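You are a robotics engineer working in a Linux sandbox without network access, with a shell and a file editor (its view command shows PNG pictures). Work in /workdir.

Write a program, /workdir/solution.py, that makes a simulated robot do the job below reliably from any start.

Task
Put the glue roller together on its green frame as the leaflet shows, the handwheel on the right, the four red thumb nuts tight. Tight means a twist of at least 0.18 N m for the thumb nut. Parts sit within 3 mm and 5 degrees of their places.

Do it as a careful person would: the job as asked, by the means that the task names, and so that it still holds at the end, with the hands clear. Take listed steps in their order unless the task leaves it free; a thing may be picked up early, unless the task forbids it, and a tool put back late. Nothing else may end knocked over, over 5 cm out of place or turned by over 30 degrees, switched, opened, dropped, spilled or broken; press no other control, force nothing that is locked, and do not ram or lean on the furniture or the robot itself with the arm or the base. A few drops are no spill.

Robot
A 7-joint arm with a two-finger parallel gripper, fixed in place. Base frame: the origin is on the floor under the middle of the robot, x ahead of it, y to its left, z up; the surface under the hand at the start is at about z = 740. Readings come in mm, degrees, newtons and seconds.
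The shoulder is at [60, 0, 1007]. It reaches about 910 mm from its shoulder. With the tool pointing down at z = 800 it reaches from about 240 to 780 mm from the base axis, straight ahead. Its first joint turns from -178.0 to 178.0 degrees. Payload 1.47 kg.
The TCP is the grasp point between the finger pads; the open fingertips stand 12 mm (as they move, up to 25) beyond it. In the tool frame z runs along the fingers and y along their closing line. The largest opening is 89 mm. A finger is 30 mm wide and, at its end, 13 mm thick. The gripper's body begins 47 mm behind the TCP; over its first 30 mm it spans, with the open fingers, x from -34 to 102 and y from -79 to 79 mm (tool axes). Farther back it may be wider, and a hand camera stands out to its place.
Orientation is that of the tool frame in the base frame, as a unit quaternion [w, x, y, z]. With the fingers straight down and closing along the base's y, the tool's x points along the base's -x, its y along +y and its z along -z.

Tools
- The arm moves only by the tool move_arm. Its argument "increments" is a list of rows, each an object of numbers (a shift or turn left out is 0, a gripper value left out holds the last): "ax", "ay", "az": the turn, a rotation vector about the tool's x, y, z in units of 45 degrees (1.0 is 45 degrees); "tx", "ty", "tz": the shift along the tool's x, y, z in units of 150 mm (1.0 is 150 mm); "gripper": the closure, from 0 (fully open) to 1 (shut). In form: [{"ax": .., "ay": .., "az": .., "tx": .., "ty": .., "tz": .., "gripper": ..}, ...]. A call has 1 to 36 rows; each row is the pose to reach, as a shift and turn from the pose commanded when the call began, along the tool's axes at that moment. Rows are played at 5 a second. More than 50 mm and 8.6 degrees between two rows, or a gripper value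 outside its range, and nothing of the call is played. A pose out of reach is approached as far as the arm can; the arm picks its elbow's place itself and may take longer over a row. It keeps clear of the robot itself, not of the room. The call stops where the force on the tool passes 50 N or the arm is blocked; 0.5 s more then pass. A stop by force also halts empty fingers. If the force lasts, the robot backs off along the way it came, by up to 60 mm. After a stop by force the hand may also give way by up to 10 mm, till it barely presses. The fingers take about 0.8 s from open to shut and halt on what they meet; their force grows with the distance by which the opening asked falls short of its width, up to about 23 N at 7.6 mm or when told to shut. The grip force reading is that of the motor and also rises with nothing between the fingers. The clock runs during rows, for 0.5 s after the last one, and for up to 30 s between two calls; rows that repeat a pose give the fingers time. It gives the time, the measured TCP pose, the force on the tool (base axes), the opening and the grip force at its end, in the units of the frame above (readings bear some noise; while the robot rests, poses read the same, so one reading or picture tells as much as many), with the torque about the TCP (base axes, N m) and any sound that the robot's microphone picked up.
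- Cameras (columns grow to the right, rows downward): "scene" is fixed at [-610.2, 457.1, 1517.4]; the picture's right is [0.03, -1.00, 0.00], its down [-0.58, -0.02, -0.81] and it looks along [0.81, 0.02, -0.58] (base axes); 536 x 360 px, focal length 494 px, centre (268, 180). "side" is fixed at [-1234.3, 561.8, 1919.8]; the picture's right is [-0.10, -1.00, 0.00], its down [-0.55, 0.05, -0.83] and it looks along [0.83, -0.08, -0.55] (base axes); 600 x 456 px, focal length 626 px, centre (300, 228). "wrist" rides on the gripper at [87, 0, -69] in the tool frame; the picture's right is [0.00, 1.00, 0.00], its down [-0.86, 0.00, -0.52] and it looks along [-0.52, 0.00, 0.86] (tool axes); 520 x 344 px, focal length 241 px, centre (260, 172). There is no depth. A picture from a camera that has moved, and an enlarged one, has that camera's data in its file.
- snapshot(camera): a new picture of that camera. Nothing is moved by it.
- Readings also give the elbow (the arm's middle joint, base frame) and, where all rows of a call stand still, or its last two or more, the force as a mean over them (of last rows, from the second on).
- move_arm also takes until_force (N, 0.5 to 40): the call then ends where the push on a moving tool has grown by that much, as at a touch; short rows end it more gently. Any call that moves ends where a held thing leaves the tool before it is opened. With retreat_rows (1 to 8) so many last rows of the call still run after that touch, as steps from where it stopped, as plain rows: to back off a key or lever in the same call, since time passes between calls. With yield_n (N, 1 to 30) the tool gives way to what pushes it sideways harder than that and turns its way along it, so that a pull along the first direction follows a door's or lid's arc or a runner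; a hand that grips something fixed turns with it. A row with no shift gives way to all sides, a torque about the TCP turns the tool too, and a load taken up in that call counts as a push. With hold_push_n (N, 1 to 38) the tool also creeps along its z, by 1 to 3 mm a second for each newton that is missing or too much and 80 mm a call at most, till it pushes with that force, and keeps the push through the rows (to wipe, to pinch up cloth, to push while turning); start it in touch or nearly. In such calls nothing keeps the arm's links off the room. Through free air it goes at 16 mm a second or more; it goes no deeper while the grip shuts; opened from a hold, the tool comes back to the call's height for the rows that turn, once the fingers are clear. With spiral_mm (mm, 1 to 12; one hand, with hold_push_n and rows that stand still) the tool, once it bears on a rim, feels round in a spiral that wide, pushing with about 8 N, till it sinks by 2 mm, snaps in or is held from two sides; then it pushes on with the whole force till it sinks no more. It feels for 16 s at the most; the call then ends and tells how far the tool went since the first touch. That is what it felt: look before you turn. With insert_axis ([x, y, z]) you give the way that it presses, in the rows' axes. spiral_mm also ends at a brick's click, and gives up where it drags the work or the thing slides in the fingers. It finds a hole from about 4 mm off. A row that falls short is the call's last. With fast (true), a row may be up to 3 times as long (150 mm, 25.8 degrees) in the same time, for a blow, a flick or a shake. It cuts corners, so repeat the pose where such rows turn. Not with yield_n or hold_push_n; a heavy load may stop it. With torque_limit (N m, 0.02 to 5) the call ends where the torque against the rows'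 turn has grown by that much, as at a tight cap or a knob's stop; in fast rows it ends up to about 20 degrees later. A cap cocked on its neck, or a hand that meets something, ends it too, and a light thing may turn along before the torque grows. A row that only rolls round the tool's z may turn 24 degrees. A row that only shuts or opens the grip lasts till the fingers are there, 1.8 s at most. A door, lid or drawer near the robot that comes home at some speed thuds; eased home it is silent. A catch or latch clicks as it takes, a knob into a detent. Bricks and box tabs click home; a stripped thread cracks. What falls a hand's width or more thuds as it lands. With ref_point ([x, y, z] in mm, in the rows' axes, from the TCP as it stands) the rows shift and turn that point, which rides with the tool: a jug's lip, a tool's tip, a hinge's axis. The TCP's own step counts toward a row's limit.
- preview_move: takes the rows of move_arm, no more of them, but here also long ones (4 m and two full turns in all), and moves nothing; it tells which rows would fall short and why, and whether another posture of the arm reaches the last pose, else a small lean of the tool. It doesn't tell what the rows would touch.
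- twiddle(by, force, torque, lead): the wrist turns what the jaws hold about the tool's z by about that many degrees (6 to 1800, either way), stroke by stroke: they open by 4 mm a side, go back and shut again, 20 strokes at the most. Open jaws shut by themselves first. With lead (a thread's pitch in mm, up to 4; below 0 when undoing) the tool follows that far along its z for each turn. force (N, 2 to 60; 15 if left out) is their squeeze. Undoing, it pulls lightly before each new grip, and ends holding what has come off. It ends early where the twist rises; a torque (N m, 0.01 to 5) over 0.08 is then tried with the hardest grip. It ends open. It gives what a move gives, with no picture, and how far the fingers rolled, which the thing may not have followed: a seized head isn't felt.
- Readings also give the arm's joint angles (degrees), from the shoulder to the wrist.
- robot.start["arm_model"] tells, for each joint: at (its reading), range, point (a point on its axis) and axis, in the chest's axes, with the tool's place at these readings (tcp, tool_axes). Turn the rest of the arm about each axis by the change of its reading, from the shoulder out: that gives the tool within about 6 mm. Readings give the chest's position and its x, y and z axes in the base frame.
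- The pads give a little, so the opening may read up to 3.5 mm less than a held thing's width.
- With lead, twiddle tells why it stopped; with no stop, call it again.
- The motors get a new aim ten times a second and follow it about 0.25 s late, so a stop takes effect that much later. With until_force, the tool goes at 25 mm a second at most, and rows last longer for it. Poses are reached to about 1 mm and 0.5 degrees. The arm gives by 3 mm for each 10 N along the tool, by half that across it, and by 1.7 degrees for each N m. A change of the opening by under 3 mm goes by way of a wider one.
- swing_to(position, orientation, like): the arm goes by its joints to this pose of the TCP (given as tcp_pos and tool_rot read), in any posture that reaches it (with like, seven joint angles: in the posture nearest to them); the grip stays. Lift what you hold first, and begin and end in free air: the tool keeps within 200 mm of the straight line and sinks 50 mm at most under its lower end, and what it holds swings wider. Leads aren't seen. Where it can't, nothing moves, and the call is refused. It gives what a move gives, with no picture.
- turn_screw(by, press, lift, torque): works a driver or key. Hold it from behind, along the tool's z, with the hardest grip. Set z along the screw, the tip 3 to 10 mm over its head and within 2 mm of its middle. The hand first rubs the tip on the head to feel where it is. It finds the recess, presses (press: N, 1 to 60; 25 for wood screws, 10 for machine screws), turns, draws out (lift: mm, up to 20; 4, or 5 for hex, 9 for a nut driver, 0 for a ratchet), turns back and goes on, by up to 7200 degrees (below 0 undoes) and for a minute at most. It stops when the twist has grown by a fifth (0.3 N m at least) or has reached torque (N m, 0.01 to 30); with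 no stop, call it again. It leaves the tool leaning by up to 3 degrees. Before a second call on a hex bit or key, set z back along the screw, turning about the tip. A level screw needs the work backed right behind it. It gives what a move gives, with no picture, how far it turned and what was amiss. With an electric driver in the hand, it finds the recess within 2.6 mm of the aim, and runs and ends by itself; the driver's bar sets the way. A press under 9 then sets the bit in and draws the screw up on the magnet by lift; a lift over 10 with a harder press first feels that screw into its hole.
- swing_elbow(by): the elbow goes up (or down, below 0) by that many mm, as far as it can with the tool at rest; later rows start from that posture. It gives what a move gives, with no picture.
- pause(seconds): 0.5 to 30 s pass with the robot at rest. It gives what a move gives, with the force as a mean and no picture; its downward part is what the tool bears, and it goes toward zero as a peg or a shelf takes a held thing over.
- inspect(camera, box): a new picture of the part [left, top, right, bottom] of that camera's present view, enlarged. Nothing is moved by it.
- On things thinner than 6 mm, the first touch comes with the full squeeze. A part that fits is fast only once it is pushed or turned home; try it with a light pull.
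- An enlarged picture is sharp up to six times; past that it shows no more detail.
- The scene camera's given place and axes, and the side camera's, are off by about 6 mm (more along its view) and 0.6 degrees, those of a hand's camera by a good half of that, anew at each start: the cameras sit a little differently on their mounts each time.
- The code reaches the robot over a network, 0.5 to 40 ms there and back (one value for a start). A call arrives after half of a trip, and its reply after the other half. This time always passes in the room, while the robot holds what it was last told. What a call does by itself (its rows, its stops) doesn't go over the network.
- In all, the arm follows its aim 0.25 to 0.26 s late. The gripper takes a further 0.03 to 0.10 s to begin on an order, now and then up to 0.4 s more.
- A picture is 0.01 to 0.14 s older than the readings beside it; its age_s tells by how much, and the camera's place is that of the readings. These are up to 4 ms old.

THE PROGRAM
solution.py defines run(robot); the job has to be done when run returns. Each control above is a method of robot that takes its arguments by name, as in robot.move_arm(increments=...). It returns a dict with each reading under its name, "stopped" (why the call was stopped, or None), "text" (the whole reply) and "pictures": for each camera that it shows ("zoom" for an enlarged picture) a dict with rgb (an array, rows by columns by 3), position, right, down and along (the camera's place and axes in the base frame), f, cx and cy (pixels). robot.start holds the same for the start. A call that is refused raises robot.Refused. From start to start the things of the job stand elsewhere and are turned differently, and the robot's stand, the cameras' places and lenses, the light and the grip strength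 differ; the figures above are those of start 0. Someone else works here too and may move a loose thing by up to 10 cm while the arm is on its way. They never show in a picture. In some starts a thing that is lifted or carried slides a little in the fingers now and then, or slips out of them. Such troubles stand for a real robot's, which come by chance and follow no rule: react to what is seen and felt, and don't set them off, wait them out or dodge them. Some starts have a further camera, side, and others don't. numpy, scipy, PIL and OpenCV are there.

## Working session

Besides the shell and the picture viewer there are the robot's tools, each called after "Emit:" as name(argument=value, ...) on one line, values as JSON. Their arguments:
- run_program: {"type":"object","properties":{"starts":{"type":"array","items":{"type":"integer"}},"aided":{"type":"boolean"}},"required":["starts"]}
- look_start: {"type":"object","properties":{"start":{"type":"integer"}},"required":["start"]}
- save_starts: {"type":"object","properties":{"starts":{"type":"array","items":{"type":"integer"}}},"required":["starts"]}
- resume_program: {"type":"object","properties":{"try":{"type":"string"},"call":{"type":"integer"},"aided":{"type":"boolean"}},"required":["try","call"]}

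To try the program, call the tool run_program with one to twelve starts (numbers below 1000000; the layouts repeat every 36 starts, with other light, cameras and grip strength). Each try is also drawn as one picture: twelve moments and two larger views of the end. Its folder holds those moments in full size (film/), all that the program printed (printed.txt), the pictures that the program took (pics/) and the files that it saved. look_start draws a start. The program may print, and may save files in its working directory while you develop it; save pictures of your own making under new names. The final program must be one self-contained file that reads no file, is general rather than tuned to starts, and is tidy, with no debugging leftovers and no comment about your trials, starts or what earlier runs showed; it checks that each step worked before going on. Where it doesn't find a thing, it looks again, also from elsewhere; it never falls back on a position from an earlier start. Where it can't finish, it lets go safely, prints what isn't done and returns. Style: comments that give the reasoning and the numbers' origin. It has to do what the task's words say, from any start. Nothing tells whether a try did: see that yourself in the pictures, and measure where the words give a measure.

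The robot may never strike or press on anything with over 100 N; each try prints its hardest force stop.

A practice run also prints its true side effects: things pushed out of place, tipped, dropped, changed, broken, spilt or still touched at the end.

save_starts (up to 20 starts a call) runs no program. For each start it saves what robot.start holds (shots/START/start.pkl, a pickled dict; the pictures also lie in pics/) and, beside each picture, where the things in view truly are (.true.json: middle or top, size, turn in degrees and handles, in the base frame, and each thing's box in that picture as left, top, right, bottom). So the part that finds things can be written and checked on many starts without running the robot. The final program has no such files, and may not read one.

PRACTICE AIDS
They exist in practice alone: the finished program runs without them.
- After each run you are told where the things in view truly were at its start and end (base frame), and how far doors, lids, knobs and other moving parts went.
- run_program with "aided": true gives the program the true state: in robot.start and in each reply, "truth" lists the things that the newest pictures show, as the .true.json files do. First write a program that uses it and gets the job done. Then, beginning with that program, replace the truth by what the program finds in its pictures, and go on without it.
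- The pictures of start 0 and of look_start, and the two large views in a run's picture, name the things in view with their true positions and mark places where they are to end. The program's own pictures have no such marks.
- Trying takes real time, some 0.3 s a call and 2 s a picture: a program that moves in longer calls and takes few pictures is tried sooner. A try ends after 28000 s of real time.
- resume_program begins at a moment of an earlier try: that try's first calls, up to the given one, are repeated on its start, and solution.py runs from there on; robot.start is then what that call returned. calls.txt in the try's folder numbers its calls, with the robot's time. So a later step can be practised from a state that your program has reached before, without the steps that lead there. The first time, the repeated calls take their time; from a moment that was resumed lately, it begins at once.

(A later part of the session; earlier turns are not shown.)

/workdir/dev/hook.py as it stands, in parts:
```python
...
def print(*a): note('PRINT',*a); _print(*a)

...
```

Emit:
run_program(starts=[118,120,121,122,126,127,129,131,132,133,136,138], aided=true)

```text
start 118: the program ran to its end; ended at 2385 s after 769 calls; force stops 0; side effects: none; picture: runs/028_start118/film.png
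truly, at the start (base frame, mm): steel glue roller middle [-6.0, 543.0, 778.0], turned -45.0 degrees; rubber roller middle [47.0, 612.0, 778.0], turned -45.0 degrees; glue trough middle [142.0, 625.0, 754.0], turned -51.0 degrees; feed table middle [359.0, 182.0, 750.0], turned -78.0 degrees; orange wiper bar middle [325.0, 495.0, 765.0], turned -45.0 degrees; brass bearing block middle [383.0, 276.0, 750.0], turned 30.0 degrees; white spacer block middle [642.0, 123.0, 777.0], turned 179.0 degrees; black bearing block middle [416.0, 102.0, 751.0], turned 127.0 degrees; bridge bar middle [548.0, 244.0, 761.0], turned -45.0 degrees; brass bearing block middle [702.0, 251.0, 750.0], turned -9.0 degrees; white spacer block middle [235.0, 242.0, 777.0], turned -8.0 degrees; black bearing block middle [603.0, 70.0, 751.0], turned 105.0 degrees; bridge bar middle [583.0, 208.0, 761.0], turned -45.0 degrees; thumb nut middle [428.0, 333.0, 748.0], turned -71.0 degrees; thumb nut middle [430.0, 250.0, 748.0], turned 46.0 degrees; thumb nut middle [366.0, 543.0, 748.0], turned -176.0 degrees
truly, at the end (base frame, mm): steel glue roller middle [250.0, 402.0, 789.0], turned -45.0 degrees; rubber roller middle [240.0, 410.0, 863.0], turned -45.0 degrees; glue trough middle [241.0, 410.0, 766.0], turned 135.0 degrees; feed table middle [184.0, 353.0, 816.0], turned -45.0 degrees; orange wiper bar middle [261.0, 430.0, 803.0], turned -45.0 degrees; brass bearing block middle [181.0, 470.0, 780.0], turned 135.0 degrees; white spacer block middle [181.0, 470.0, 827.0], turned 135.0 degrees; black bearing block middle [300.0, 350.0, 874.0], turned 135.0 degrees; bridge bar middle [180.0, 470.0, 889.0], turned -45.0 degrees; white spacer block middle [301.0, 350.0, 827.0], turned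 -45.0 degrees; black bearing block middle [180.0, 470.0, 874.0], turned 135.0 degrees; bridge bar middle [300.0, 349.0, 889.0], turned -45.0 degrees; thumb nut middle [204.0, 494.0, 902.0], turned -115.0 degrees; thumb nut middle [324.0, 373.0, 902.0], turned 17.0 degrees; thumb nut middle [277.0, 327.0, 902.0], turned 68.0 degrees; thumb nut middle [157.0, 447.0, 902.0], turned 41.0 degrees
steel glue roller: the steel glue roller slipped out of the fingers
The glue roller is together; the thumb nuts bore 0.30, 0.30, 0.30, 0.30 N m.
{'aside': 132, 'swings': 7, 'back': 145} 2538 {'move_arm': (575, 1004), 'snapshot': (2, 1), 'inspect': (169, 82), 'swing_elbow': (7, 4), 'twiddle': (16, 570)}

start 120: the program ran to its end; ended at 2434 s after 808 calls; force stops 0; side effects: none; picture: runs/028_start120/film.png
truly, at the start (base frame, mm): steel glue roller middle [-6.0, 613.0, 778.0], turned -45.0 degrees; rubber roller middle [47.0, 683.0, 778.0], turned -45.0 degrees; glue trough middle [136.0, 696.0, 754.0], turned -45.0 degrees; feed table middle [585.0, 202.0, 759.0], turned -133.0 degrees; orange wiper bar middle [325.0, 566.0, 765.0], turned -45.0 degrees; brass bearing block middle [116.0, 402.0, 750.0], turned -154.0 degrees; white spacer block middle [309.0, 334.0, 777.0], turned 82.0 degrees; black bearing block middle [562.0, 454.0, 751.0], turned -119.0 degrees; bridge bar middle [548.0, 315.0, 761.0], turned -45.0 degrees; brass bearing block middle [442.0, 602.0, 750.0], turned -127.0 degrees; white spacer block middle [711.0, 265.0, 777.0], turned 102.0 degrees; black bearing block middle [467.0, 440.0, 751.0], turned 159.0 degrees; bridge bar middle [583.0, 279.0, 761.0], turned -45.0 degrees; thumb nut middle [397.0, 314.0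, 748.0], turned 131.0 degrees; thumb nut middle [411.0, 374.0, 748.0], turned -45.0 degrees; thumb nut middle [414.0, 477.0, 748.0], turned 92.0 degrees
truly, at the end (base frame, mm): steel glue roller middle [249.0, 473.0, 789.0], turned -45.0 degrees; rubber roller middle [241.0, 480.0, 863.0], turned -45.0 degrees; glue trough middle [240.0, 481.0, 766.0], turned -45.0 degrees; feed table middle [184.0, 424.0, 816.0], turned -45.0 degrees; orange wiper bar middle [260.0, 502.0, 803.0], turned -45.0 degrees; brass bearing block middle [180.0, 541.0, 780.0], turned 135.0 degrees; white spacer block middle [301.0, 421.0, 826.0], turned 135.0 degrees; black bearing block middle [301.0, 420.0, 874.0], turned 135.0 degrees; bridge bar middle [181.0, 540.0, 889.0], turned -45.0 degrees; brass bearing block middle [300.0, 420.0, 780.0], turned 135.0 degrees; white spacer block middle [181.0, 541.0, 827.0], turned 135.0 degrees; black bearing block middle [180.0, 541.0, 874.0], turned 135.0 degrees; bridge bar middle [301.0, 420.0, 889.0], turned -45.0 degrees; thumb nut middle [204.0, 564.0, 902.0], turned 95.0 degrees; thumb nut middle [277.0, 397.0, 902.0], turned -75.0 degrees; thumb nut middle [324.0, 444.0, 902.0], turned 35.0 degrees
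The glue roller is together; the thumb nuts bore 0.30, 0.30, 0.30, 0.30 N m.
{'aside': 99, 'swings': 3, 'back': 98} 2362 {'move_arm': (625, 986), 'snapshot': (2, 1), 'inspect': (162, 80), 'swing_elbow': (3, 2), 'twiddle': (16, 568)}

start 121: the program ran to its end; ended at 8 s after 7 calls; force stops 0; side effects: none; picture: runs/028_start121/film.png
truly, at the start (base frame, mm): steel glue roller middle [135.0, 472.0, 778.0], turned -45.0 degrees; rubber roller middle [188.0, 541.0, 778.0], turned -45.0 degrees; glue trough middle [256.0, 595.0, 754.0], turned -45.0 degrees; feed table middle [602.0, 12.0, 767.0], turned 161.0 degrees; orange wiper bar middle [467.0, 424.0, 765.0], turned -45.0 degrees; brass bearing block middle [416.0, 177.0, 750.0], turned -48.0 degrees; white spacer block middle [770.0, 272.0, 777.0], turned 73.0 degrees; black bearing block middle [473.0, 200.0, 751.0], turned 175.0 degrees; bridge bar middle [689.0, 173.0, 761.0], turned -45.0 degrees; brass bearing block middle [668.0, 354.0, 750.0], turned -85.0 degrees; white spacer block middle [760.0, -5.0, 777.0], turned -93.0 degrees; black bearing block middle [795.0, 213.0, 751.0], turned -60.0 degrees; bridge bar middle [725.0, 138.0, 761.0], turned -45.0 degrees; thumb nut middle [533.0, 254.0, 748.0], turned 57.0 degrees; thumb nut middle [563.0, 193.0, 748.0], turned 127.0 degrees; thumb nut middle [556.0, 413.0, 748.0], turned 48.0 degrees
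truly, at the end (base frame, mm): steel glue roller middle [135.0, 472.0, 778.0], turned -45.0 degrees; rubber roller middle [188.0, 541.0, 778.0], turned -45.0 degrees; glue trough middle [256.0, 595.0, 754.0], turned -45.0 degrees; feed table middle [602.0, 12.0, 767.0], turned 161.0 degrees; orange wiper bar middle [467.0, 424.0, 765.0], turned -45.0 degrees; brass bearing block middle [416.0, 177.0, 750.0], turned -48.0 degrees; white spacer block middle [770.0, 272.0, 777.0], turned 73.0 degrees; black bearing block middle [473.0, 200.0, 751.0], turned 175.0 degrees; bridge bar middle [689.0, 173.0, 761.0], turned -45.0 degrees; brass bearing block middle [668.0, 354.0, 750.0], turned -85.0 degrees; white spacer block middle [760.0, -5.0, 777.0], turned -93.0 degrees; black bearing block middle [795.0, 213.0, 751.0], turned -60.0 degrees; bridge bar middle [725.0, 138.0, 761.0], turned -45.0 degrees; thumb nut middle [533.0, 254.0, 748.0], turned 57.0 degrees; thumb nut middle [563.0, 193.0, 748.0], turned 127.0 degrees; thumb nut middle [556.0, 413.0, 748.0], turned 48.0 degrees
Stopped: the arm fell short of a pose. Not done: brass bearing block, brass bearing block, glue trough, steel glue roller, feed table, orange wiper bar, white spacer block, white spacer block, rubber roller, black bearing block, black bearing block, bridge bar, bridge bar, thumb nut, thumb nut, thumb nut, thumb nut
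{'aside': 216, 'swings': 0, 'back': 79} 5 {'move_arm': (5, 3), 'snapshot': (2, 1)}

start 122: the program ran to its end; ended at 6 s after 5 calls; force stops 0; side effects: none; picture: runs/028_start122/film.png
truly, at the start (base frame, mm): steel glue roller middle [65.0, 543.0, 778.0], turned -45.0 degrees; rubber roller middle [117.0, 612.0, 778.0], turned -45.0 degrees; glue trough middle [194.0, 644.0, 754.0], turned -46.0 degrees; feed table middle [528.0, 142.0, 761.0], turned -103.0 degrees; orange wiper bar middle [396.0, 495.0, 765.0], turned -45.0 degrees; brass bearing block middle [500.0, 256.0, 750.0], turned 174.0 degrees; white spacer block middle [676.0, 132.0, 777.0], turned -41.0 degrees; black bearing block middle [404.0, 250.0, 751.0], turned -54.0 degrees; bridge bar middle [619.0, 244.0, 761.0], turned -45.0 degrees; brass bearing block middle [602.0, 338.0, 750.0], turned 139.0 degrees; white spacer block middle [435.0, 209.0, 777.0], turned -139.0 degrees; black bearing block middle [405.0, 598.0, 751.0], turned 73.0 degrees; bridge bar middle [654.0, 208.0, 761.0], turned -45.0 degrees; thumb nut middle [461.0, 331.0, 748.0], turned -168.0 degrees; thumb nut middle [541.0, 322.0, 748.0], turned 44.0 degrees; thumb nut middle [499.0, 531.0, 748.0], turned 180.0 degrees
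truly, at the end (base frame, mm): steel glue roller middle [65.0, 543.0, 778.0], turned -45.0 degrees; rubber roller middle [117.0, 612.0, 778.0], turned -45.0 degrees; glue trough middle [194.0, 644.0, 754.0], turned -46.0 degrees; feed table middle [528.0, 142.0, 761.0], turned -103.0 degrees; orange wiper bar middle [396.0, 495.0, 765.0], turned -45.0 degrees; brass bearing block middle [500.0, 256.0, 750.0], turned 174.0 degrees; white spacer block middle [676.0, 132.0, 777.0], turned -41.0 degrees; black bearing block middle [404.0, 250.0, 751.0], turned -54.0 degrees; bridge bar middle [619.0, 244.0, 761.0], turned -45.0 degrees; brass bearing block middle [602.0, 338.0, 750.0], turned 139.0 degrees; white spacer block middle [435.0, 209.0, 777.0], turned -139.0 degrees; black bearing block middle [405.0, 598.0, 751.0], turned 73.0 degrees; bridge bar middle [654.0, 208.0, 761.0], turned -45.0 degrees; thumb nut middle [461.0, 331.0, 748.0], turned -168.0 degrees; thumb nut middle [541.0, 322.0, 748.0], turned 44.0 degrees; thumb nut middle [499.0, 531.0, 748.0], turned 180.0 degrees
Stopped: the arm was stopped: no headway. Not done: brass bearing block, brass bearing block, glue trough, steel glue roller, feed table, orange wiper bar, white spacer block, white spacer block, rubber roller, black bearing block, black bearing block, bridge bar, bridge bar, thumb nut, thumb nut, thumb nut, thumb nut
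{'aside': 206, 'swings': 0, 'back': 56} 6 {'move_arm': (3, 2), 'snapshot': (2, 1)}

start 126: the program ran to its end; ended at 2765 s after 932 calls; force stops 0; side effects: none; picture: runs/028_start126/film.png
truly, at the start (base frame, mm): steel glue roller middle [379.0, 238.0, 778.0], turned -90.0 degrees; rubber roller middle [466.0, 250.0, 778.0], turned -90.0 degrees; glue trough middle [541.0, 186.0, 754.0], turned -93.0 degrees; feed table middle [437.0, -459.0, 767.0], turned -122.0 degrees; orange wiper bar middle [580.0, -30.0, 765.0], turned -90.0 degrees; brass bearing block middle [348.0, -280.0, 750.0], turned 61.0 degrees; white spacer block middle [650.0, -467.0, 777.0], turned -81.0 degrees; black bearing block middle [664.0, -141.0, 751.0], turned 15.0 degrees; bridge bar middle [560.0, -365.0, 761.0], turned -90.0 degrees; brass bearing block middle [632.0, 32.0, 750.0], turned -158.0 degrees; white spacer block middle [650.0, -33.0, 777.0], turned 118.0 degrees; black bearing block middle [474.0, -201.0, 751.0], turned -160.0 degrees; bridge bar middle [560.0, -415.0, 761.0], turned -90.0 degrees; thumb nut middle [503.0, -271.0, 748.0], turned -38.0 degrees; thumb nut middle [451.0, -349.0, 748.0], turned -80.0 degrees; thumb nut middle [604.0, -164.0, 748.0], turned -60.0 degrees
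truly, at the end (base frame, mm): steel glue roller middle [461.0, -43.0, 789.0], turned -90.0 degrees; rubber roller middle [460.0, -31.0, 863.0], turned 90.0 degrees; glue trough middle [459.0, -30.0, 766.0], turned 90.0 degrees; feed table middle [380.0, -29.0, 816.0], turned -90.0 degrees; orange wiper bar middle [489.0, -31.0, 803.0], turned 90.0 degrees; brass bearing block middle [460.0, -115.0, 780.0], turned 90.0 degrees; white spacer block middle [460.0, -115.0, 827.0], turned 90.0 degrees; black bearing block middle [460.0, 55.0, 874.0], turned 90.0 degrees; bridge bar middle [459.0, 54.0, 889.0], turned -90.0 degrees; brass bearing block middle [460.0, 55.0, 780.0], turned -90.0 degrees; white spacer block middle [460.0, 55.0, 826.0], turned -90.0 degrees; black bearing block middle [460.0, -115.0, 874.0], turned -90.0 degrees; bridge bar middle [460.0, -116.0, 889.0], turned -90.0 degrees; thumb nut middle [427.0, -115.0, 902.0], turned -102.0 degrees; thumb nut middle [493.0, -115.0, 902.0], turned -107.0 degrees; thumb nut middle [493.0, 55.0, 902.0], turned -103.0 degrees
brass bearing block: the arm was stopped: stopped in row 5: the held thing left the tool; the commanded pose is now the measured one
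steel glue roller: the steel glue roller has slid in the fingers too far to be seated
black bearing block: the black bearing block is no longer where it was seen
black bearing block: the black bearing block is no longer where it was seen
black bearing block: the black bearing block is no longer where it was seen
black bearing block: the black bearing block is no longer where it was seen
The glue roller is together; the thumb nuts bore 0.30, 0.30, 0.30, 0.30 N m.
{'aside': 171, 'swings': 10, 'back': 127} 2811 {'move_arm': (684, 1142), 'snapshot': (2, 1), 'inspect': (219, 102), 'swing_elbow': (10, 6), 'swing_to': (1, 1), 'twiddle': (16, 635)}

start 127: the program ran to its end; ended at 2793 s after 937 calls; force stops 0; side effects: none; picture: runs/028_start127/film.png
truly, at the start (base frame, mm): steel glue roller middle [529.0, 238.0, 778.0], turned -90.0 degrees; rubber roller middle [616.0, 250.0, 778.0], turned -90.0 degrees; glue trough middle [701.0, 207.0, 754.0], turned -90.0 degrees; feed table middle [621.0, -289.0, 767.0], turned 22.0 degrees; orange wiper bar middle [730.0, -30.0, 765.0], turned -90.0 degrees; brass bearing block middle [815.0, -85.0, 750.0], turned 26.0 degrees; white spacer block middle [523.0, -215.0, 777.0], turned -175.0 degrees; black bearing block middle [499.0, -545.0, 751.0], turned -109.0 degrees; bridge bar middle [710.0, -365.0, 761.0], turned -90.0 degrees; brass bearing block middle [592.0, -202.0, 750.0], turned 0.0 degrees; white spacer block middle [471.0, -183.0, 777.0], turned 112.0 degrees; black bearing block middle [565.0, -510.0, 751.0], turned -61.0 degrees; bridge bar middle [710.0, -415.0, 761.0], turned -90.0 degrees; thumb nut middle [640.0, -202.0, 748.0], turned -24.0 degrees; thumb nut middle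 [706.0, -182.0, 748.0], turned 72.0 degrees; thumb nut middle [695.0, -262.0, 749.0], turned 102.0 degrees
truly, at the end (base frame, mm): steel glue roller middle [610.0, -43.0, 789.0], turned -90.0 degrees; rubber roller middle [610.0, -28.0, 863.0], turned 90.0 degrees; glue trough middle [611.0, -29.0, 766.0], turned 90.0 degrees; feed table middle [531.0, -29.0, 816.0], turned -90.0 degrees; orange wiper bar middle [639.0, -29.0, 803.0], turned -90.0 degrees; brass bearing block middle [610.0, -115.0, 780.0], turned 90.0 degrees; white spacer block middle [610.0, -115.0, 826.0], turned -90.0 degrees; black bearing block middle [610.0, 55.0, 874.0], turned -90.0 degrees; bridge bar middle [610.0, 54.0, 889.0], turned -90.0 degrees; brass bearing block middle [610.0, 55.0, 780.0], turned 90.0 degrees; white spacer block middle [610.0, 55.0, 826.0], turned -90.0 degrees; black bearing block middle [610.0, -115.0, 874.0], turned -90.0 degrees; bridge bar middle [611.0, -116.0, 889.0], turned -90.0 degrees; thumb nut middle [643.0, 55.0, 902.0], turned -34.0 degrees; thumb nut middle [643.0, -115.0, 902.0], turned -42.0 degrees; thumb nut middle [577.0, 55.0, 902.0], turned 22.0 degrees
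glue trough: the glue trough slipped out of the fingers
The glue roller is together; the thumb nuts bore 0.30, 0.30, 0.30, 0.30 N m.
{'aside': 112, 'swings': 3, 'back': 72} 2926 {'move_arm': (725, 1255), 'snapshot': (2, 1), 'inspect': (191, 92), 'swing_elbow': (3, 2), 'twiddle': (16, 658)}

start 129: the program ran to its end; ended at 6 s after 5 calls; force stops 0; side effects: none; picture: runs/028_start129/film.png
truly, at the start (base frame, mm): steel glue roller middle [100.0, 436.0, 778.0], turned -45.0 degrees; rubber roller middle [153.0, 506.0, 778.0], turned -45.0 degrees; glue trough middle [273.0, 518.0, 754.0], turned -45.0 degrees; feed table middle [608.0, -91.0, 760.0], turned -36.0 degrees; orange wiper bar middle [431.0, 389.0, 765.0], turned -45.0 degrees; brass bearing block middle [489.0, 69.0, 750.0], turned -156.0 degrees; white spacer block middle [731.0, 27.0, 777.0], turned -18.0 degrees; black bearing block middle [663.0, 230.0, 751.0], turned -93.0 degrees; bridge bar middle [654.0, 138.0, 761.0], turned -45.0 degrees; brass bearing block middle [435.0, 109.0, 750.0], turned -140.0 degrees; white spacer block middle [537.0, 16.0, 777.0], turned -77.0 degrees; black bearing block middle [607.0, 324.0, 751.0], turned -176.0 degrees; bridge bar middle [689.0, 102.0, 761.0], turned -45.0 degrees; thumb nut middle [449.0, 169.0, 748.0], turned 69.0 degrees; thumb nut middle [543.0, 252.0, 748.0], turned -17.0 degrees; thumb nut middle [503.0, 300.0, 748.0], turned 172.0 degrees
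truly, at the end (base frame, mm): steel glue roller middle [100.0, 436.0, 778.0], turned -45.0 degrees; rubber roller middle [153.0, 506.0, 778.0], turned -45.0 degrees; glue trough middle [273.0, 518.0, 754.0], turned -45.0 degrees; feed table middle [608.0, -91.0, 760.0], turned -36.0 degrees; orange wiper bar middle [431.0, 389.0, 765.0], turned -45.0 degrees; brass bearing block middle [489.0, 69.0, 750.0], turned -156.0 degrees; white spacer block middle [731.0, 27.0, 777.0], turned -18.0 degrees; black bearing block middle [663.0, 230.0, 751.0], turned -93.0 degrees; bridge bar middle [654.0, 138.0, 761.0], turned -45.0 degrees; brass bearing block middle [435.0, 109.0, 750.0], turned -140.0 degrees; white spacer block middle [537.0, 16.0, 777.0], turned -77.0 degrees; black bearing block middle [607.0, 324.0, 751.0], turned -176.0 degrees; bridge bar middle [689.0, 102.0, 761.0], turned -45.0 degrees; thumb nut middle [449.0, 169.0, 748.0], turned 69.0 degrees; thumb nut middle [543.0, 252.0, 748.0], turned -17.0 degrees; thumb nut middle [503.0, 300.0, 748.0], turned 172.0 degrees
Stopped: the arm was stopped: no headway. Not done: brass bearing block, brass bearing block, glue trough, steel glue roller, feed table, orange wiper bar, white spacer block, white spacer block, rubber roller, black bearing block, black bearing block, bridge bar, bridge bar, thumb nut, thumb nut, thumb nut, thumb nut
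{'aside': 203, 'swings': 0, 'back': 48} 4 {'move_arm': (3, 2), 'snapshot': (2, 1)}

start 131: the program ran to its end; ended at 2315 s after 764 calls; force stops 0; side effects: none; picture: runs/028_start131/film.png
truly, at the start (base frame, mm): steel glue roller middle [135.0, 472.0, 778.0], turned -45.0 degrees; rubber roller middle [188.0, 541.0, 778.0], turned -45.0 degrees; glue trough middle [328.0, 523.0, 754.0], turned -38.0 degrees; feed table middle [682.0, -39.0, 760.0], turned -15.0 degrees; orange wiper bar middle [467.0, 424.0, 765.0], turned -45.0 degrees; brass bearing block middle [544.0, 445.0, 750.0], turned 13.0 degrees; white spacer block middle [525.0, 161.0, 777.0], turned -126.0 degrees; black bearing block middle [617.0, 420.0, 751.0], turned -62.0 degrees; bridge bar middle [689.0, 173.0, 761.0], turned -45.0 degrees; brass bearing block middle [472.0, 503.0, 750.0], turned -16.0 degrees; white spacer block middle [533.0, 98.0, 777.0], turned 137.0 degrees; black bearing block middle [583.0, 213.0, 751.0], turned -116.0 degrees; bridge bar middle [725.0, 138.0, 761.0], turned -45.0 degrees; thumb nut middle [497.0, 216.0, 748.0], turned 47.0 degrees; thumb nut middle [658.0, 260.0, 748.0], turned -165.0 degrees; thumb nut middle [594.0, 357.0, 748.0], turned 41.0 degrees
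truly, at the end (base frame, mm): steel glue roller middle [391.0, 331.0, 789.0], turned -45.0 degrees; rubber roller middle [382.0, 340.0, 863.0], turned -45.0 degrees; glue trough middle [382.0, 340.0, 766.0], turned -45.0 degrees; feed table middle [326.0, 282.0, 816.0], turned 135.0 degrees; orange wiper bar middle [402.0, 360.0, 803.0], turned -45.0 degrees; brass bearing block middle [442.0, 279.0, 780.0], turned -45.0 degrees; white spacer block middle [442.0, 279.0, 827.0], turned -45.0 degrees; black bearing block middle [442.0, 279.0, 874.0], turned -45.0 degrees; bridge bar middle [323.0, 399.0, 889.0], turned -45.0 degrees; brass bearing block middle [322.0, 400.0, 780.0], turned -45.0 degrees; white spacer block middle [322.0, 399.0, 827.0], turned 135.0 degrees; black bearing block middle [322.0, 399.0, 874.0], turned -45.0 degrees; bridge bar middle [443.0, 279.0, 889.0], turned -45.0 degrees; thumb nut middle [465.0, 303.0, 902.0], turned 45.0 degrees; thumb nut middle [298.0, 376.0, 902.0], turned 156.0 degrees; thumb nut middle [345.0, 423.0, 902.0], turned 6.0 degrees
thumb nut: the thumb nut slipped out of the fingers
The glue roller is together; the thumb nuts bore 0.30, 0.30, 0.30, 0.30 N m.
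{'aside': 111, 'swings': 7, 'back': 141} 2233 {'move_arm': (574, 878), 'snapshot': (2, 1), 'inspect': (165, 77), 'swing_elbow': (7, 3), 'twiddle': (16, 635)}

start 132: the program ran to its end; ended at 2343 s after 784 calls; force stops 0; side effects: none; picture: runs/028_start132/film.png
truly, at the start (base frame, mm): steel glue roller middle [29.0, 507.0, 778.0], turned -45.0 degrees; rubber roller middle [82.0, 577.0, 778.0], turned -45.0 degrees; glue trough middle [163.0, 641.0, 754.0], turned -46.0 degrees; feed table middle [575.0, 12.0, 760.0], turned 149.0 degrees; orange wiper bar middle [361.0, 460.0, 765.0], turned -45.0 degrees; brass bearing block middle [467.0, 296.0, 750.0], turned -8.0 degrees; white spacer block middle [719.0, 126.0, 777.0], turned 15.0 degrees; black bearing block middle [501.0, -28.0, 751.0], turned -94.0 degrees; bridge bar middle [583.0, 208.0, 761.0], turned -45.0 degrees; brass bearing block middle [386.0, 539.0, 750.0], turned -173.0 degrees; white spacer block middle [374.0, 197.0, 777.0], turned -23.0 degrees; black bearing block middle [571.0, 294.0, 751.0], turned 125.0 degrees; bridge bar middle [619.0, 173.0, 761.0], turned -45.0 degrees; thumb nut middle [429.0, 357.0, 748.0], turned -146.0 degrees; thumb nut middle [433.0, 102.0, 748.0], turned 137.0 degrees; thumb nut middle [514.0, 408.0, 748.0], turned -63.0 degrees
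truly, at the end (base frame, mm): steel glue roller middle [284.0, 366.0, 789.0], turned -45.0 degrees; rubber roller middle [275.0, 375.0, 863.0], turned -45.0 degrees; glue trough middle [275.0, 374.0, 766.0], turned -45.0 degrees; feed table middle [220.0, 318.0, 816.0], turned -45.0 degrees; orange wiper bar middle [296.0, 395.0, 803.0], turned -45.0 degrees; brass bearing block middle [216.0, 435.0, 780.0], turned -45.0 degrees; white spacer block middle [216.0, 434.0, 827.0], turned 135.0 degrees; black bearing block middle [336.0, 314.0, 874.0], turned -45.0 degrees; bridge bar middle [215.0, 434.0, 889.0], turned -45.0 degrees; brass bearing block middle [336.0, 314.0, 780.0], turned -45.0 degrees; white spacer block middle [336.0, 314.0, 827.0], turned -45.0 degrees; black bearing block middle [216.0, 434.0, 874.0], turned 135.0 degrees; bridge bar middle [336.0, 314.0, 889.0], turned -45.0 degrees; thumb nut middle [239.0, 458.0, 902.0], turned 164.0 degrees; thumb nut middle [359.0, 338.0, 902.0], turned 134.0 degrees; thumb nut middle [313.0, 291.0, 902.0], turned -161.0 degrees
The glue roller is together; the thumb nuts bore 0.30, 0.30, 0.30, 0.30 N m.
{'aside': 137, 'swings': 9, 'back': 111} 2356 {'move_arm': (591, 950), 'snapshot': (2, 1), 'inspect': (166, 78), 'swing_elbow': (9, 5), 'twiddle': (16, 583)}

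start 133: the program ran to its end; ended at 2815 s after 1173 calls; force stops 0; side effects: none; picture: runs/028_start133/film.png
truly, at the start (base frame, mm): steel glue roller middle [719.0, 42.0, 778.0], turned -135.0 degrees; rubber roller middle [789.0, -11.0, 778.0], turned -135.0 degrees; glue trough middle [820.0, -88.0, 754.0], turned -132.0 degrees; feed table middle [219.0, -506.0, 755.0], turned 115.0 degrees; orange wiper bar middle [672.0, -290.0, 765.0], turned -135.0 degrees; brass bearing block middle [379.0, -266.0, 750.0], turned -34.0 degrees; white spacer block middle [465.0, -281.0, 777.0], turned 42.0 degrees; black bearing block middle [383.0, -356.0, 751.0], turned -106.0 degrees; bridge bar middle [421.0, -512.0, 761.0], turned -135.0 degrees; brass bearing block middle [614.0, -391.0, 750.0], turned 126.0 degrees; white spacer block middle [472.0, -428.0, 777.0], turned -10.0 degrees; black bearing block middle [510.0, -530.0, 751.0], turned 103.0 degrees; bridge bar middle [386.0, -548.0, 761.0], turned -135.0 degrees; thumb nut middle [526.0, -385.0, 748.0], turned -123.0 degrees; thumb nut middle [609.0, -461.0, 748.0], turned -67.0 degrees; thumb nut middle [587.0, -509.0, 748.0], turned -133.0 degrees
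truly, at the end (base frame, mm): steel glue roller middle [719.0, 42.0, 778.0], turned -135.0 degrees; rubber roller middle [789.0, -11.0, 778.0], turned -135.0 degrees; glue trough middle [892.0, -40.0, 754.0], turned -132.0 degrees; feed table middle [219.0, -506.0, 755.0], turned 115.0 degrees; orange wiper bar middle [672.0, -290.0, 765.0], turned -135.0 degrees; brass bearing block middle [527.0, -265.0, 780.0], turned 45.0 degrees; white spacer block middle [465.0, -281.0, 777.0], turned 42.0 degrees; black bearing block middle [383.0, -356.0, 751.0], turned -106.0 degrees; bridge bar middle [421.0, -512.0, 761.0], turned -135.0 degrees; brass bearing block middle [647.0, -145.0, 780.0], turned 45.0 degrees; white spacer block middle [472.0, -428.0, 777.0], turned -10.0 degrees; black bearing block middle [510.0, -530.0, 751.0], turned 103.0 degrees; bridge bar middle [386.0, -548.0, 761.0], turned -135.0 degrees; thumb nut middle [526.0, -385.0, 748.0], turned -123.0 degrees; thumb nut middle [609.0, -461.0, 748.0], turned -67.0 degrees; thumb nut middle [587.0, -509.0, 748.0], turned -133.0 degrees
glue trough: the fingers closed to 3 mm on the glue trough, not 2
glue trough: the fingers found no glue trough between them
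glue trough: the glue trough is no longer where it was seen
glue trough: the glue trough is no longer where it was seen
glue trough: the fingers found no glue trough between them
glue trough: the fingers found no glue trough between them
glue trough: the fingers found no glue trough between them
glue trough: the glue trough is no longer where it was seen
glue trough: the fingers found no glue trough between them
glue trough: there is no room to take hold of the glue trough and seat it
Stopped: the glue trough could not be fitted. Not done: glue trough, steel glue roller, feed table, orange wiper bar, white spacer block, white spacer block, rubber roller, black bearing block, black bearing block, bridge bar, bridge bar, thumb nut, thumb nut, thumb nut, thumb nut
{'aside': 162, 'swings': 32, 'back': 77} 3622 {'move_arm': (648, 1354), 'snapshot': (2, 1), 'inspect': (491, 232), 'swing_elbow': (32, 22)}

start 136: the program ran to its end; ended at 2535 s after 854 calls; force stops 0; side effects: none; picture: runs/028_start136/film.png
truly, at the start (base frame, mm): steel glue roller middle [29.0, 578.0, 778.0], turned -45.0 degrees; rubber roller middle [82.0, 648.0, 778.0], turned -45.0 degrees; glue trough middle [146.0, 699.0, 754.0], turned -54.0 degrees; feed table middle [559.0, 57.0, 755.0], turned -162.0 degrees; orange wiper bar middle [361.0, 530.0, 765.0], turned -45.0 degrees; brass bearing block middle [443.0, 536.0, 750.0], turned -13.0 degrees; white spacer block middle [482.0, 206.0, 777.0], turned -42.0 degrees; black bearing block middle [637.0, 175.0, 751.0], turned 175.0 degrees; bridge bar middle [583.0, 279.0, 761.0], turned -45.0 degrees; brass bearing block middle [426.0, 429.0, 750.0], turned 29.0 degrees; white spacer block middle [318.0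, 270.0, 777.0], turned 173.0 degrees; black bearing block middle [483.0, 497.0, 751.0], turned -73.0 degrees; bridge bar middle [619.0, 244.0, 761.0], turned -45.0 degrees; thumb nut middle [392.0, 336.0, 748.0], turned 14.0 degrees; thumb nut middle [467.0, 307.0, 748.0], turned 102.0 degrees; thumb nut middle [463.0, 381.0, 748.0], turned 40.0 degrees
truly, at the end (base frame, mm): steel glue roller middle [285.0, 437.0, 789.0], turned -45.0 degrees; rubber roller middle [276.0, 445.0, 863.0], turned -45.0 degrees; glue trough middle [276.0, 446.0, 766.0], turned -45.0 degrees; feed table middle [220.0, 389.0, 816.0], turned -45.0 degrees; orange wiper bar middle [296.0, 466.0, 803.0], turned -45.0 degrees; brass bearing block middle [336.0, 385.0, 780.0], turned 135.0 degrees; white spacer block middle [215.0, 506.0, 827.0], turned -45.0 degrees; black bearing block middle [336.0, 385.0, 874.0], turned 135.0 degrees; bridge bar middle [215.0, 505.0, 889.0], turned -45.0 degrees; brass bearing block middle [216.0, 506.0, 780.0], turned -45.0 degrees; white spacer block middle [336.0, 385.0, 826.0], turned -45.0 degrees; black bearing block middle [216.0, 505.0, 874.0], turned 135.0 degrees; bridge bar middle [336.0, 385.0, 889.0], turned -45.0 degrees; thumb nut middle [359.0, 409.0, 902.0], turned 35.0 degrees; thumb nut middle [192.0, 482.0, 902.0], turned 75.0 degrees; thumb nut middle [313.0, 362.0, 902.0], turned -21.0 degrees
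glue trough: the fingers found no glue trough between them
The glue roller is together; the thumb nuts bore 0.30, 0.30, 0.30, 0.30 N m.
{'aside': 116, 'swings': 7, 'back': 103} 2488 {'move_arm': (649, 1069), 'snapshot': (2, 1), 'inspect': (180, 87), 'swing_elbow': (7, 4), 'twiddle': (16, 583)}

start 138: the program ran to its end; ended at 1697 s after 731 calls; force stops 0; side effects: none; picture: runs/028_start138/film.png
truly, at the start (base frame, mm): steel glue roller middle [-6.0, 613.0, 778.0], turned -45.0 degrees; rubber roller middle [46.0, 683.0, 778.0], turned -45.0 degrees; glue trough middle [141.0, 695.0, 754.0], turned -45.0 degrees; feed table middle [363.0, 369.0, 757.0], turned -33.0 degrees; orange wiper bar middle [325.0, 566.0, 765.0], turned -45.0 degrees; brass bearing block middle [357.0, 233.0, 750.0], turned -40.0 degrees; white spacer block middle [594.0, 207.0, 777.0], turned -8.0 degrees; black bearing block middle [312.0, 535.0, 751.0], turned 54.0 degrees; bridge bar middle [548.0, 315.0, 761.0], turned -45.0 degrees; brass bearing block middle [642.0, 399.0, 750.0], turned 144.0 degrees; white spacer block middle [512.0, 498.0, 777.0], turned 137.0 degrees; black bearing block middle [446.0, 255.0, 751.0], turned -1.0 degrees; bridge bar middle [583.0, 279.0, 761.0], turned -45.0 degrees; thumb nut middle [405.0, 407.0, 748.0], turned 41.0 degrees; thumb nut middle [448.0, 358.0, 748.0], turned 41.0 degrees; thumb nut middle [422.0, 574.0, 748.0], turned -81.0 degrees
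truly, at the end (base frame, mm): steel glue roller middle [218.0, 505.0, 819.0], turned 139.0 degrees; rubber roller middle [46.0, 683.0, 778.0], turned -45.0 degrees; glue trough middle [242.0, 481.0, 766.0], turned 135.0 degrees; feed table middle [183.0, 424.0, 816.0], turned 135.0 degrees; orange wiper bar middle [662.0, 155.0, 757.0], turned -165.0 degrees; brass bearing block middle [181.0, 541.0, 780.0], turned -45.0 degrees; white spacer block middle [594.0, 207.0, 777.0], turned -8.0 degrees; black bearing block middle [312.0, 535.0, 751.0], turned 54.0 degrees; bridge bar middle [548.0, 315.0, 761.0], turned -45.0 degrees; brass bearing block middle [300.0, 421.0, 780.0], turned 135.0 degrees; white spacer block middle [512.0, 498.0, 777.0], turned 137.0 degrees; black bearing block middle [446.0, 255.0, 751.0], turned -1.0 degrees; bridge bar middle [583.0, 279.0, 761.0], turned -45.0 degrees; thumb nut middle [405.0, 407.0, 748.0], turned 41.0 degrees; thumb nut middle [448.0, 358.0, 748.0], turned 41.0 degrees; thumb nut middle [422.0, 574.0, 748.0], turned -81.0 degrees
orange wiper bar: the wiper bar does not pass between the posts
orange wiper bar: the wiper bar does not pass between the posts
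orange wiper bar: the wiper bar does not pass between the posts
orange wiper bar: the wiper bar does not pass between the posts
orange wiper bar: the wiper bar does not pass between the posts
orange wiper bar: the wiper bar does not pass between the posts
orange wiper bar: the wiper bar does not pass between the posts
orange wiper bar: the wiper bar does not pass between the posts
orange wiper bar: the wiper bar does not pass between the posts
orange wiper bar: the wiper bar does not pass between the posts
orange wiper bar: the wiper bar does not pass between the posts
orange wiper bar: the wiper bar does not pass between the posts
Stopped: the orange wiper bar could not be fitted. Not done: orange wiper bar, white spacer block, white spacer block, rubber roller, black bearing block, black bearing block, bridge bar, bridge bar, thumb nut, thumb nut, thumb nut, thumb nut
{'aside': 193, 'swings': 7, 'back': 99} 1848 {'move_arm': (581, 1046), 'snapshot': (2, 1), 'inspect': (141, 67), 'swing_elbow': (7, 4)}
```

```bash
cd /workdir; for s in 121 122 129; do grep "GO FAILED" runs/028_start$s/log.txt | sed 's/np.float64//g; s/array//g; s/  */ /g; s/\(\.[0-9]\)[0-9]*/\1/g'; done; python3 - <<'EOF'
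import pickle,numpy as np
for s in range(36):
    S=pickle.load(open(f'/workdir/shots/{s}/start.pkl','rb')); print(s,np.round(S['tcp_pos']),np.round(S['joint angles']),np.round(S['tool_rot'],2),np.round(S['elbow']))
EOF
```

```text
GO FAILED the arm fell short of a pose from [ 389.7 -39.8 1121.7] ((0.0), ([ 0., -0., 0.])) to [ 315.9 298.6 1088.2] ((229.3), ([ 0., 28., -0.])) posture Posture(stretch=(0.5), twist=(0.), behind=(119.8), bend=(56.6)) at [ 358.5 106.8 1107. ] ((98.9), ([-0.1, 12.1, -0. ])) [156.6, -88.0, -29.9, 108.1, -57.4, 156.5, -175.4] [-0.1 -0.2 0.2] 88.6
GO FAILED the arm was stopped: no headway from [ 462.6 -57.8 1100.0] ((0.0), ([ 0., -0., 0.])) to [ 253.1 377.3 1088.2] ((242.8), ([-0., 28., 0.])) posture Posture(stretch=(0.5), twist=(0.), behind=(88.9), bend=(54.9)) at [ 381.6 110.5 1093.5] ((93.8), ([ 0.0, 10.7, -0. ])) [156.4, -90.4, -31.0, 107.2, -63.1, 155.9, -175.8] [ 0.1 -0.5 -0.3] 88.8
GO FAILED the arm was stopped: no headway from [ 444.0 -62.5 1099.7 ] ((0.0), ([ 0., -0., 0.])) to [ 325.4 315.9 1088.2] ((229.9), ([ 0., 28., -0.])) posture Posture(stretch=(0.5), twist=(0.), behind=(100.3), bend=(55.5)) at [ 399.7 77.6 1095.8] ((85.6), ([-0.1, 10.6, 0. ])) [150.9, -89.9, -31.2, 105.4, -64.9, 156.1, -175.6] [ 0.3 0.1 -0.2] 88.6
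0 [ 215.  346. 1084.] [  66.  -19.    0.  117.    0.   82. -114.] [0. 0. 1. 0.] [  40.  -42. 1300.]
1 [ 215.  308. 1158.] [  62.  -23.    1.  108.    0.   95. -117.] [0. 0. 1. 0.] [  30.  -56. 1297.]
2 [ 338.  282. 1161.] [  45.  -13.    0.   99.    0.   94. -135.] [0. 0. 1. 0.] [  49.  -11. 1305.]
3 [ 398.   85. 1114.] [  83.  -41.  -44.  115.  -28.   97. -137.] [0. 0. 1. 0.] [  74. -170. 1252.]
4 [ 237.  343. 1085.] [  62.  -18.    0.  116.    0.   82. -118.] [0. 0. 1. 0.] [  42.  -35. 1300.]
5 [ 441.  285. 1138.] [  34.    1.    2.   87.   -0.   91. -143.] [0. 0. 1. 0.] [ 108.   35. 1299.]
6 [ 426. -210. 1060.] [-40. -11.   9. 114.   2.  78. 148.] [0. 0. 1. 0.] [  62.    9. 1305.]
7 [ 391.  248. 1096.] [  40.  -12.   -3.  109.   -1.   84. -142.] [0. 0. 1. 0.] [  52.   -9. 1306.]
8 [ 356.  296. 1136.] [  42.  -10.    3.  100.    0.   90. -135.] [0. 0. 1. 0.] [  57.    0. 1303.]
9 [ 446.  172. 1132.] [  95.  -21.  -56.  100.  -17.   92. -140.] [0. 0. 1. 0.] [ 111.  -74. 1291.]
10 [ 203.  374. 1081.] [  69.  -15.    0.  114.    0.   81. -111.] [0. 0. 1. 0.] [  50.  -24. 1306.]
11 [ 407.    6. 1110.] [  83.  -52.  -47.  114.  -36.  103. -140.] [0. 0. 1. 0.] [  76. -211. 1220.]
12 [ 389.   50. 1144.] [  80.  -44.  -42.  111.  -28.  103. -140.] [0. 0. 1. 0.] [  65. -176. 1245.]
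13 [ 164.  342. 1111.] [  73.  -23.    0.  115.    0.   87. -107.] [0. 0. 1. 0.] [  41.  -59. 1297.]
14 [ 459.  -75. 1123.] [-44. -15.  28. 105.   7.  88. 163.] [0. 0. 1. 0.] [  57.   39. 1301.]
15 [ 476.  242. 1144.] [  22.    3.    8.   84.   -0.   93. -149.] [0. 0. 1. 0.] [ 118.   33. 1297.]
16 [ 403.  295. 1124.] [  40.   -4.    0.   96.    0.   88. -139.] [0. 0. 1. 0.] [  82.   22. 1300.]
17 [ 323.  241. 1152.] [  42.  -21.    0.  107.    0.   94. -138.] [0. 0. 1. 0.] [  16.  -38. 1300.]
18 [ 282. -418. 1147.] [-62.   1.  -0.  86.   0.  93. 118.] [0. 0. 1. 0.] [  89.  -54. 1297.]
19 [ 407.  191. 1123.] [  71.  -19.  -34.  107.  -11.   89. -141.] [0. 0. 1. 0.] [  70.  -61. 1298.]
20 [ 389.   43. 1078.] [  76.  -48.  -44.  123.  -31.   94. -140.] [0. 0. 1. 0.] [  49. -195. 1235.]
21 [ 219.  316. 1104.] [  63.  -24.    0.  117.    0.   86. -117.] [0. 0. 1. 0.] [  29.  -62. 1296.]
22 [ 277. -387. 1120.] [-61.  -6.   0.  98.   0.  88. 119.] [0. 0. 1. 0.] [  69.  -19. 1303.]
23 [ 419.  274. 1067.] [  37.   -5.    0.  106.    0.   79. -143.] [0. 0. 1. 0.] [  81.   16. 1305.]
24 [ 407.  -62. 1160.] [  71.  -44.  -46.  104.  -32.  107. -156.] [0. 0. 1. 0.] [  38. -180. 1245.]
25 [ 440.   34. 1155.] [  84.  -36.  -51.  101.  -28.  102. -148.] [0. 0. 1. 0.] [  83. -145. 1264.]
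26 [ 341.  192. 1154.] [  56.  -25.  -15.  109.   -6.   95. -139.] [0. 0. 1. 0.] [  27.  -74. 1296.]
27 [ 464.  230. 1107.] [  30.   -2.    0.   96.    0.   86. -150.] [0. 0. 1. 0.] [  93.   21. 1302.]
28 [  47.  494. 1134.] [ 90.   5.   1.  83.  -0.  91. -88.] [0. 0. 1. 0.] [  56.   79. 1294.]
29 [ 344.  146. 1134.] [  64.  -33.  -24.  116.  -13.   94. -138.] [0. 0. 1. 0.] [  28. -114. 1277.]
30 [ 283.  399. 1104.] [  59.   -4.    2.   99.    0.   85. -119.] [0. 0. 1. 0.] [  77.   30. 1304.]
31 [ 153.  437. 1136.] [  78.   -5.    0.   94.    0.   90. -102.] [0. 0. 1. 0.] [  66.   27. 1302.]
32 [ 407.  156. 1155.] [  83.  -25.  -43.  102.  -17.   97. -139.] [0. 0. 1. 0.] [  82.  -94. 1287.]
33 [ 444.   54. 1110.] [  84.  -37.  -53.  109.  -29.   95. -145.] [ 0. -0.  1.  0.] [  89. -155. 1262.]
34 [ 396.  242. 1095.] [  44.  -12.   -8.  109.   -2.   83. -143.] [0. 0. 1. 0.] [  54.  -13. 1306.]
35 [ 363.  146. 1151.] [  70.  -30.  -30.  110.  -15.   97. -138.] [0. 0. 1. 0.] [  46. -112. 1283.]
```

```bash
cd /workdir && dev/L 028_start138 200 | sed -n '/== steel/,/does not pass/p'; echo; dev/L 028_start133 200 | sed -n '/== glue/,$p' | head -48
```

```text
== steel glue roller 465.1
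examined steel glue roller [0.2, 0.5, -0.0, 0.0, 0.0, -0.1] 0.85 2 [-279.9, -80.4, 37.9, -0.0, -0.0, 0.0] 0
plan steel glue roller seat 9.16 8 44
last look [0.6, -0.2, -0.0, -0.0, -0.0, -0.0] 0.89
in hand False 0.77 0.83 0.85 [-0.0, 0.7, 0.9, 0.0, -0.2, 0.0]
fall 0.0
down [0.1, 0.4, 4.4, -0.2, -0.1, -0.1] [ 0.28 -0.57 -1.9 ]
down [-0.3, 0.3, 4.4, -0.2, -0.0, -0.1] [ 0.14 0.28 -2.6 ]
down [1.2, -0.8, 4.5, -0.2, 0.1, -0.1] [-0.35 -0.78 -2.3 ]
down [0.3, 0.8, 4.5, -0.2, 0.2, -0.1] [ 0.99 -0.42 -2.5 ]
down [-0.5, -0.3, 4.3, -0.2, 0.1, -0.1] [ 0.85 0.57 -2.1 ]
down [0.4, 0.7, 3.4, -0.2, 0.9, -0.0] [ 1.42 -0. -2.7 ]
down [-0.2, 0.9, 0.7, -0.0, 0.7, -0.0] [ 1. -0.21 -0.92]
seat [0.1, 0.1, 0.2, 1.7, -0.2, 0.2] 0.78 2
== feed table 570.0
examined feed table [5.6, 4.7, 1.1, 0.0, -0.7, -6.0] 0.91 2 [160.4, 0.9, 6.5, -9.0, 0.4, -174.0] 0
plan feed table seat 8.07 5 54
last look [-1.0, -0.1, 0.1, 0.0, 0.0, 0.1] 0.88
in hand False 0.48 0.86 0.87 [-0.6, -0.4, 0.9, -0.1, 1.5, -0.0]
fall 0.0
down [-0.8, 0.2, 1.6, -0.2, -0.1, 0.1] [-0.28 -0.42 0.1 ]
down [0.3, 0.1, 1.7, -0.2, -0.2, 0.1] [0.07 0.92 1. ]
down [-0.6, -0.1, 0.6, -0.2, -0.4, -0.0] [ 0.64 -0.95 5.84]
FIND ['thumb nut'] -> [('thumb nut', [168.3, 64.0, 0.1, -0.0, -0.0, 56.2])]
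seat [-0.2, -0.4, -1.2, 0.3, -0.1, 0.0] 0.97 2
== orange wiper bar 669.7
examined orange wiper bar [-0.2, -0.7, -0.0, -0.0, 0.0, -0.1] 0.96 2 [0.3, 119.8, 8.0, -0.0, -0.0, 180.0] 0
plan orange wiper bar seat 7.09 8 6
last look [0.4, 0.1, -0.0, -0.0, 0.0, 0.0] 0.94
in hand False 0.79 0.91 0.93 [-0.0, -0.4, -0.4, -0.3, 1.0, 0.0]
fall 0.0
PRINT orange wiper bar: the wiper bar does not pass between the posts

== glue trough 285.8
examined glue trough [0.2, -0.2, -1.4, 0.8, -0.2, 0.1] 0.83 2 [-248.2, 81.9, -1.5, -0.2, -1.3, -177.3] 0
plan glue trough aside 11.42 5 2
last look [-0.5, -0.4, 0.0, -0.0, 0.0, -0.2] 0.52
PRINT glue trough: the fingers closed to 3 mm on the glue trough, not 2
examined glue trough [-0.0, 0.5, -2.2, 0.2, 0.4, 179.8] 0.92 3 [-248.1, 81.4, -1.7, -0.6, 0.0, 2.4] 0
plan glue trough aside 11.41 5 2
last look [0.4, 0.4, 0.0, 0.0, -0.0, -0.1] 0.63
PRINT glue trough: the fingers found no glue trough between them
suspects [(432, [-331.9, 98.6, 27.8]), (366, [-333.0, 106.4, -2.6]), (62, [-237.5, -21.3, 37.3]), (48, [-311.2, -56.1, 79.8]), (22, [-351.6, -38.4, 11.0]), (14, [-11.8, -101.1, 46.7])]
suspects [(673, [-332.0, 98.7, 27.8]), (595, [-332.1, 98.7, 27.8]), (71, [-2.3, -101.1, 62.1]), (59, [-350.8, -38.0, 7.9]), (47, [-344.4, -103.9, 45.4]), (25, [-235.7, -12.2, 9.5])]
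suspects [(743, [-332.0, 98.6, 27.8]), (195, [-238.5, -18.8, 7.2]), (165, [-331.0, 104.8, 23.3]), (133, [-350.7, -38.4, 8.2]), (20, [8.8, -104.6, 40.2]), (11, [-342.8, -69.0, 75.2])]
examined glue trough [-18.7, -63.2, 5.3, 28.0, -69.4, -127.6] 0.58 3 [-292.1, -9.2, 44.9, 0.1, -173.8, -45.5] 2
FIND ['glue trough'] -> [('glue trough', [-292.1, -9.2, 44.9, 0.1, -173.8, -45.5])]
examined rubber roller [-0.1, 0.7, -0.0, 0.0, -0.0, -0.1] 0.9 3 [-279.9, 4.7, 37.8, -0.0, -0.0, 180.0] 0
plan glue trough aside 24.48 5 58
last look [-1.4, 2.1, 1.2, 0.0, -0.1, 0.1] 0.24
PRINT glue trough: the glue trough is no longer where it was seen
suspects [(572, [-332.1, 98.8, 27.8]), (124, [-350.8, -37.9, 7.5]), (90, [-247.1, -18.6, 28.3]), (89, [-175.7, -172.4, 67.1]), (42, [-326.2, -68.2, 14.9]), (13, [-20.8, -98.5, 62.7])]
suspects [(710, [-332.5, 99.6, 25.2]), (175, [-311.5, -95.5, 17.1]), (158, [-243.6, -74.0, 30.6]), (122, [-351.3, -38.7, 9.0]), (79, [-249.8, -18.5, 85.6]), (22, [5.0, -98.7, 68.6])]
examined glue trough [-6.0, 7.9, 13.1, -30.2, 0.1, -3.7] 0.74 3 [-305.4, -80.5, 19.0, -0.1, -117.8, -135.2] 2
FIND ['glue trough'] -> [('glue trough', [-305.4, -80.5, 28.8, -0.1, -117.8, -135.2])]
examined steel glue roller [-0.5, 0.4, -0.0, -0.0, 0.0, -0.1] 0.78 3 [-280.6, -80.5, 37.7, 0.0, -0.0, 0.1] 0
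plan glue trough aside 37.67 4.5 28
last look [0.4, 0.1, -0.4, -0.0, -1.6, -0.2] 0.19
PRINT glue trough: the glue trough is no longer where it was seen
suspects [(310, [-333.8, 104.2, 9.0]), (144, [-333.1, 105.4, 20.2]), (105, [-241.9, -21.7, 32.1]), (20, [-351.8, -43.1, 17.2]), (0, [-156.9, 200.3, 31.4]), (0, [-348.4, -67.8, 66.5])]
suspects [(738, [-332.1, 98.8, 27.8]), (108, [-249.2, -18.6, 89.0]), (98, [-327.2, 95.7, 48.7]), (59, [-345.7, 1.1, 60.9]), (41, [-306.5, -76.6, 26.1]), (6, [-37.1, -91.3, 29.5])]
examined glue trough [38.0, 6.7, 16.7, -1.3, -4.4, -31.8] 0.56 3 [-240.5, -1.9, 51.5, -83.5, 27.1, 29.5] 2
suspects [(635, [-332.0, 98.6, 27.8]), (568, [-332.2, 99.2, 25.9]), (46, [-205.8, -20.8, 34.7]), (33, [-12.0, -101.1, 59.1]), (24, [-313.9, 15.3, 28.2]), (16, [-306.9, -66.9, 25.5])]
examined glue trough [-27.3, 10.7, 16.5, 18.7, -0.4, -7.0] 0.53 3 [-234.3, -4.5, 27.1, -71.5, -0.3, -0.8] 2
examined glue trough [10.9, -48.0, 5.1, -3.9, -3.1, -57.9] 0.25 3 [27.3, -104.5, 29.2, -91.8, 48.2, 42.1] 1
FIND ['glue trough'] -> []
suspects [(98, [-115.8, -185.3, 29.4]), (53, [-285.8, 89.3, 64.6]), (44, [-271.0, -185.8, 27.9]), (31, [-199.4, -12.4, 66.0]), (28, [-19.8, -91.2, 35.0]), (16, [-222.9, -98.7, 50.1])]
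examined glue trough [-4.3, -3.9, 7.2, -31.9, -12.5, -3.5] 0.41 3 [-118.4, -184.0, 20.6, 130.4, -0.0, -0.1] 2
suspects [(685, [-332.1, 98.8, 27.8]), (71, [-317.5, -193.5, 2.4]), (50, [-4.4, -99.8, 65.7]), (30, [-215.9, -18.8, 47.0]), (8, [-351.2, -38.0, 7.4]), (0, [-340.5, -31.8, 36.5])]
examined glue trough [35.7, 48.9, -25.3, 77.0, -135.3, 45.7] 0.37 3 [-282.0, -235.5, 38.2, -29.6, 52.1, 111.5] 1
suspects [(619, [-331.9, 98.8, 27.8]), (188, [-242.1, -8.2, 28.7]), (84, [-319.9, 10.8, 13.2]), (37, [-33.6, -92.7, 27.8]), (23, [-170.2, -187.4, 19.7]), (0, [-304.3, -69.5, 28.6])]
examined glue trough [-38.2, -7.9, 16.8, -159.6, 9.4, 3.1] 0.62 3 [-280.2, 10.2, 33.1, 84.0, 0.0, -0.1] 2
FIND ['glue trough'] -> [('glue trough', [-280.2, 10.2, 33.1, 84.0, 0.0, -0.1])]
examined rubber roller [0.1, 0.0, 0.0, -0.0, -0.0, -0.0] 0.93 3 [-280.0, 4.7, 37.8, -0.0, -0.0, 179.9] 0
plan glue trough aside 34.93 3.5 28
last look [0.0, 0.1, -0.5, -0.0, -0.1, -0.0] 0.64
PRINT glue trough: the fingers found no glue trough between them
suspects [(551, [-332.1, 98.7, 27.8]), (128, [-351.0, -38.2, 8.0]), (88, [-259.1, -9.5, 37.1]), (33, [-204.8, -187.7, 18.3]), (22, [-50.9, -84.7, 40.4]), (0, [-329.5, -154.2, 60.1])]
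suspects [(691, [-332.1, 98.7, 27.8]), (105, [-350.7, -37.7, 12.0]), (82, [-250.3, -12.7, 52.1]), (55, [-314.0, 12.2, 2.7]), (34, [-16.6, -94.0, 26.0]), (0, [-209.7, -153.8, 33.5])]
examined glue trough [36.1, -37.6, -13.4, -81.9, 81.8, -60.1] 0.56 3 [-312.7, -72.6, 27.6, 68.8, 0.4, 0.2] 2
suspects [(545, [-332.0, 98.7, 27.8]), (386, [-333.6, 107.3, 1.8]), (126, [-223.3, -21.1, 70.9]), (78, [-351.0, -37.7, 7.2]), (7, [37.6, -88.8, 40.3]), (0, [-340.8, -86.0, 62.8])]
```

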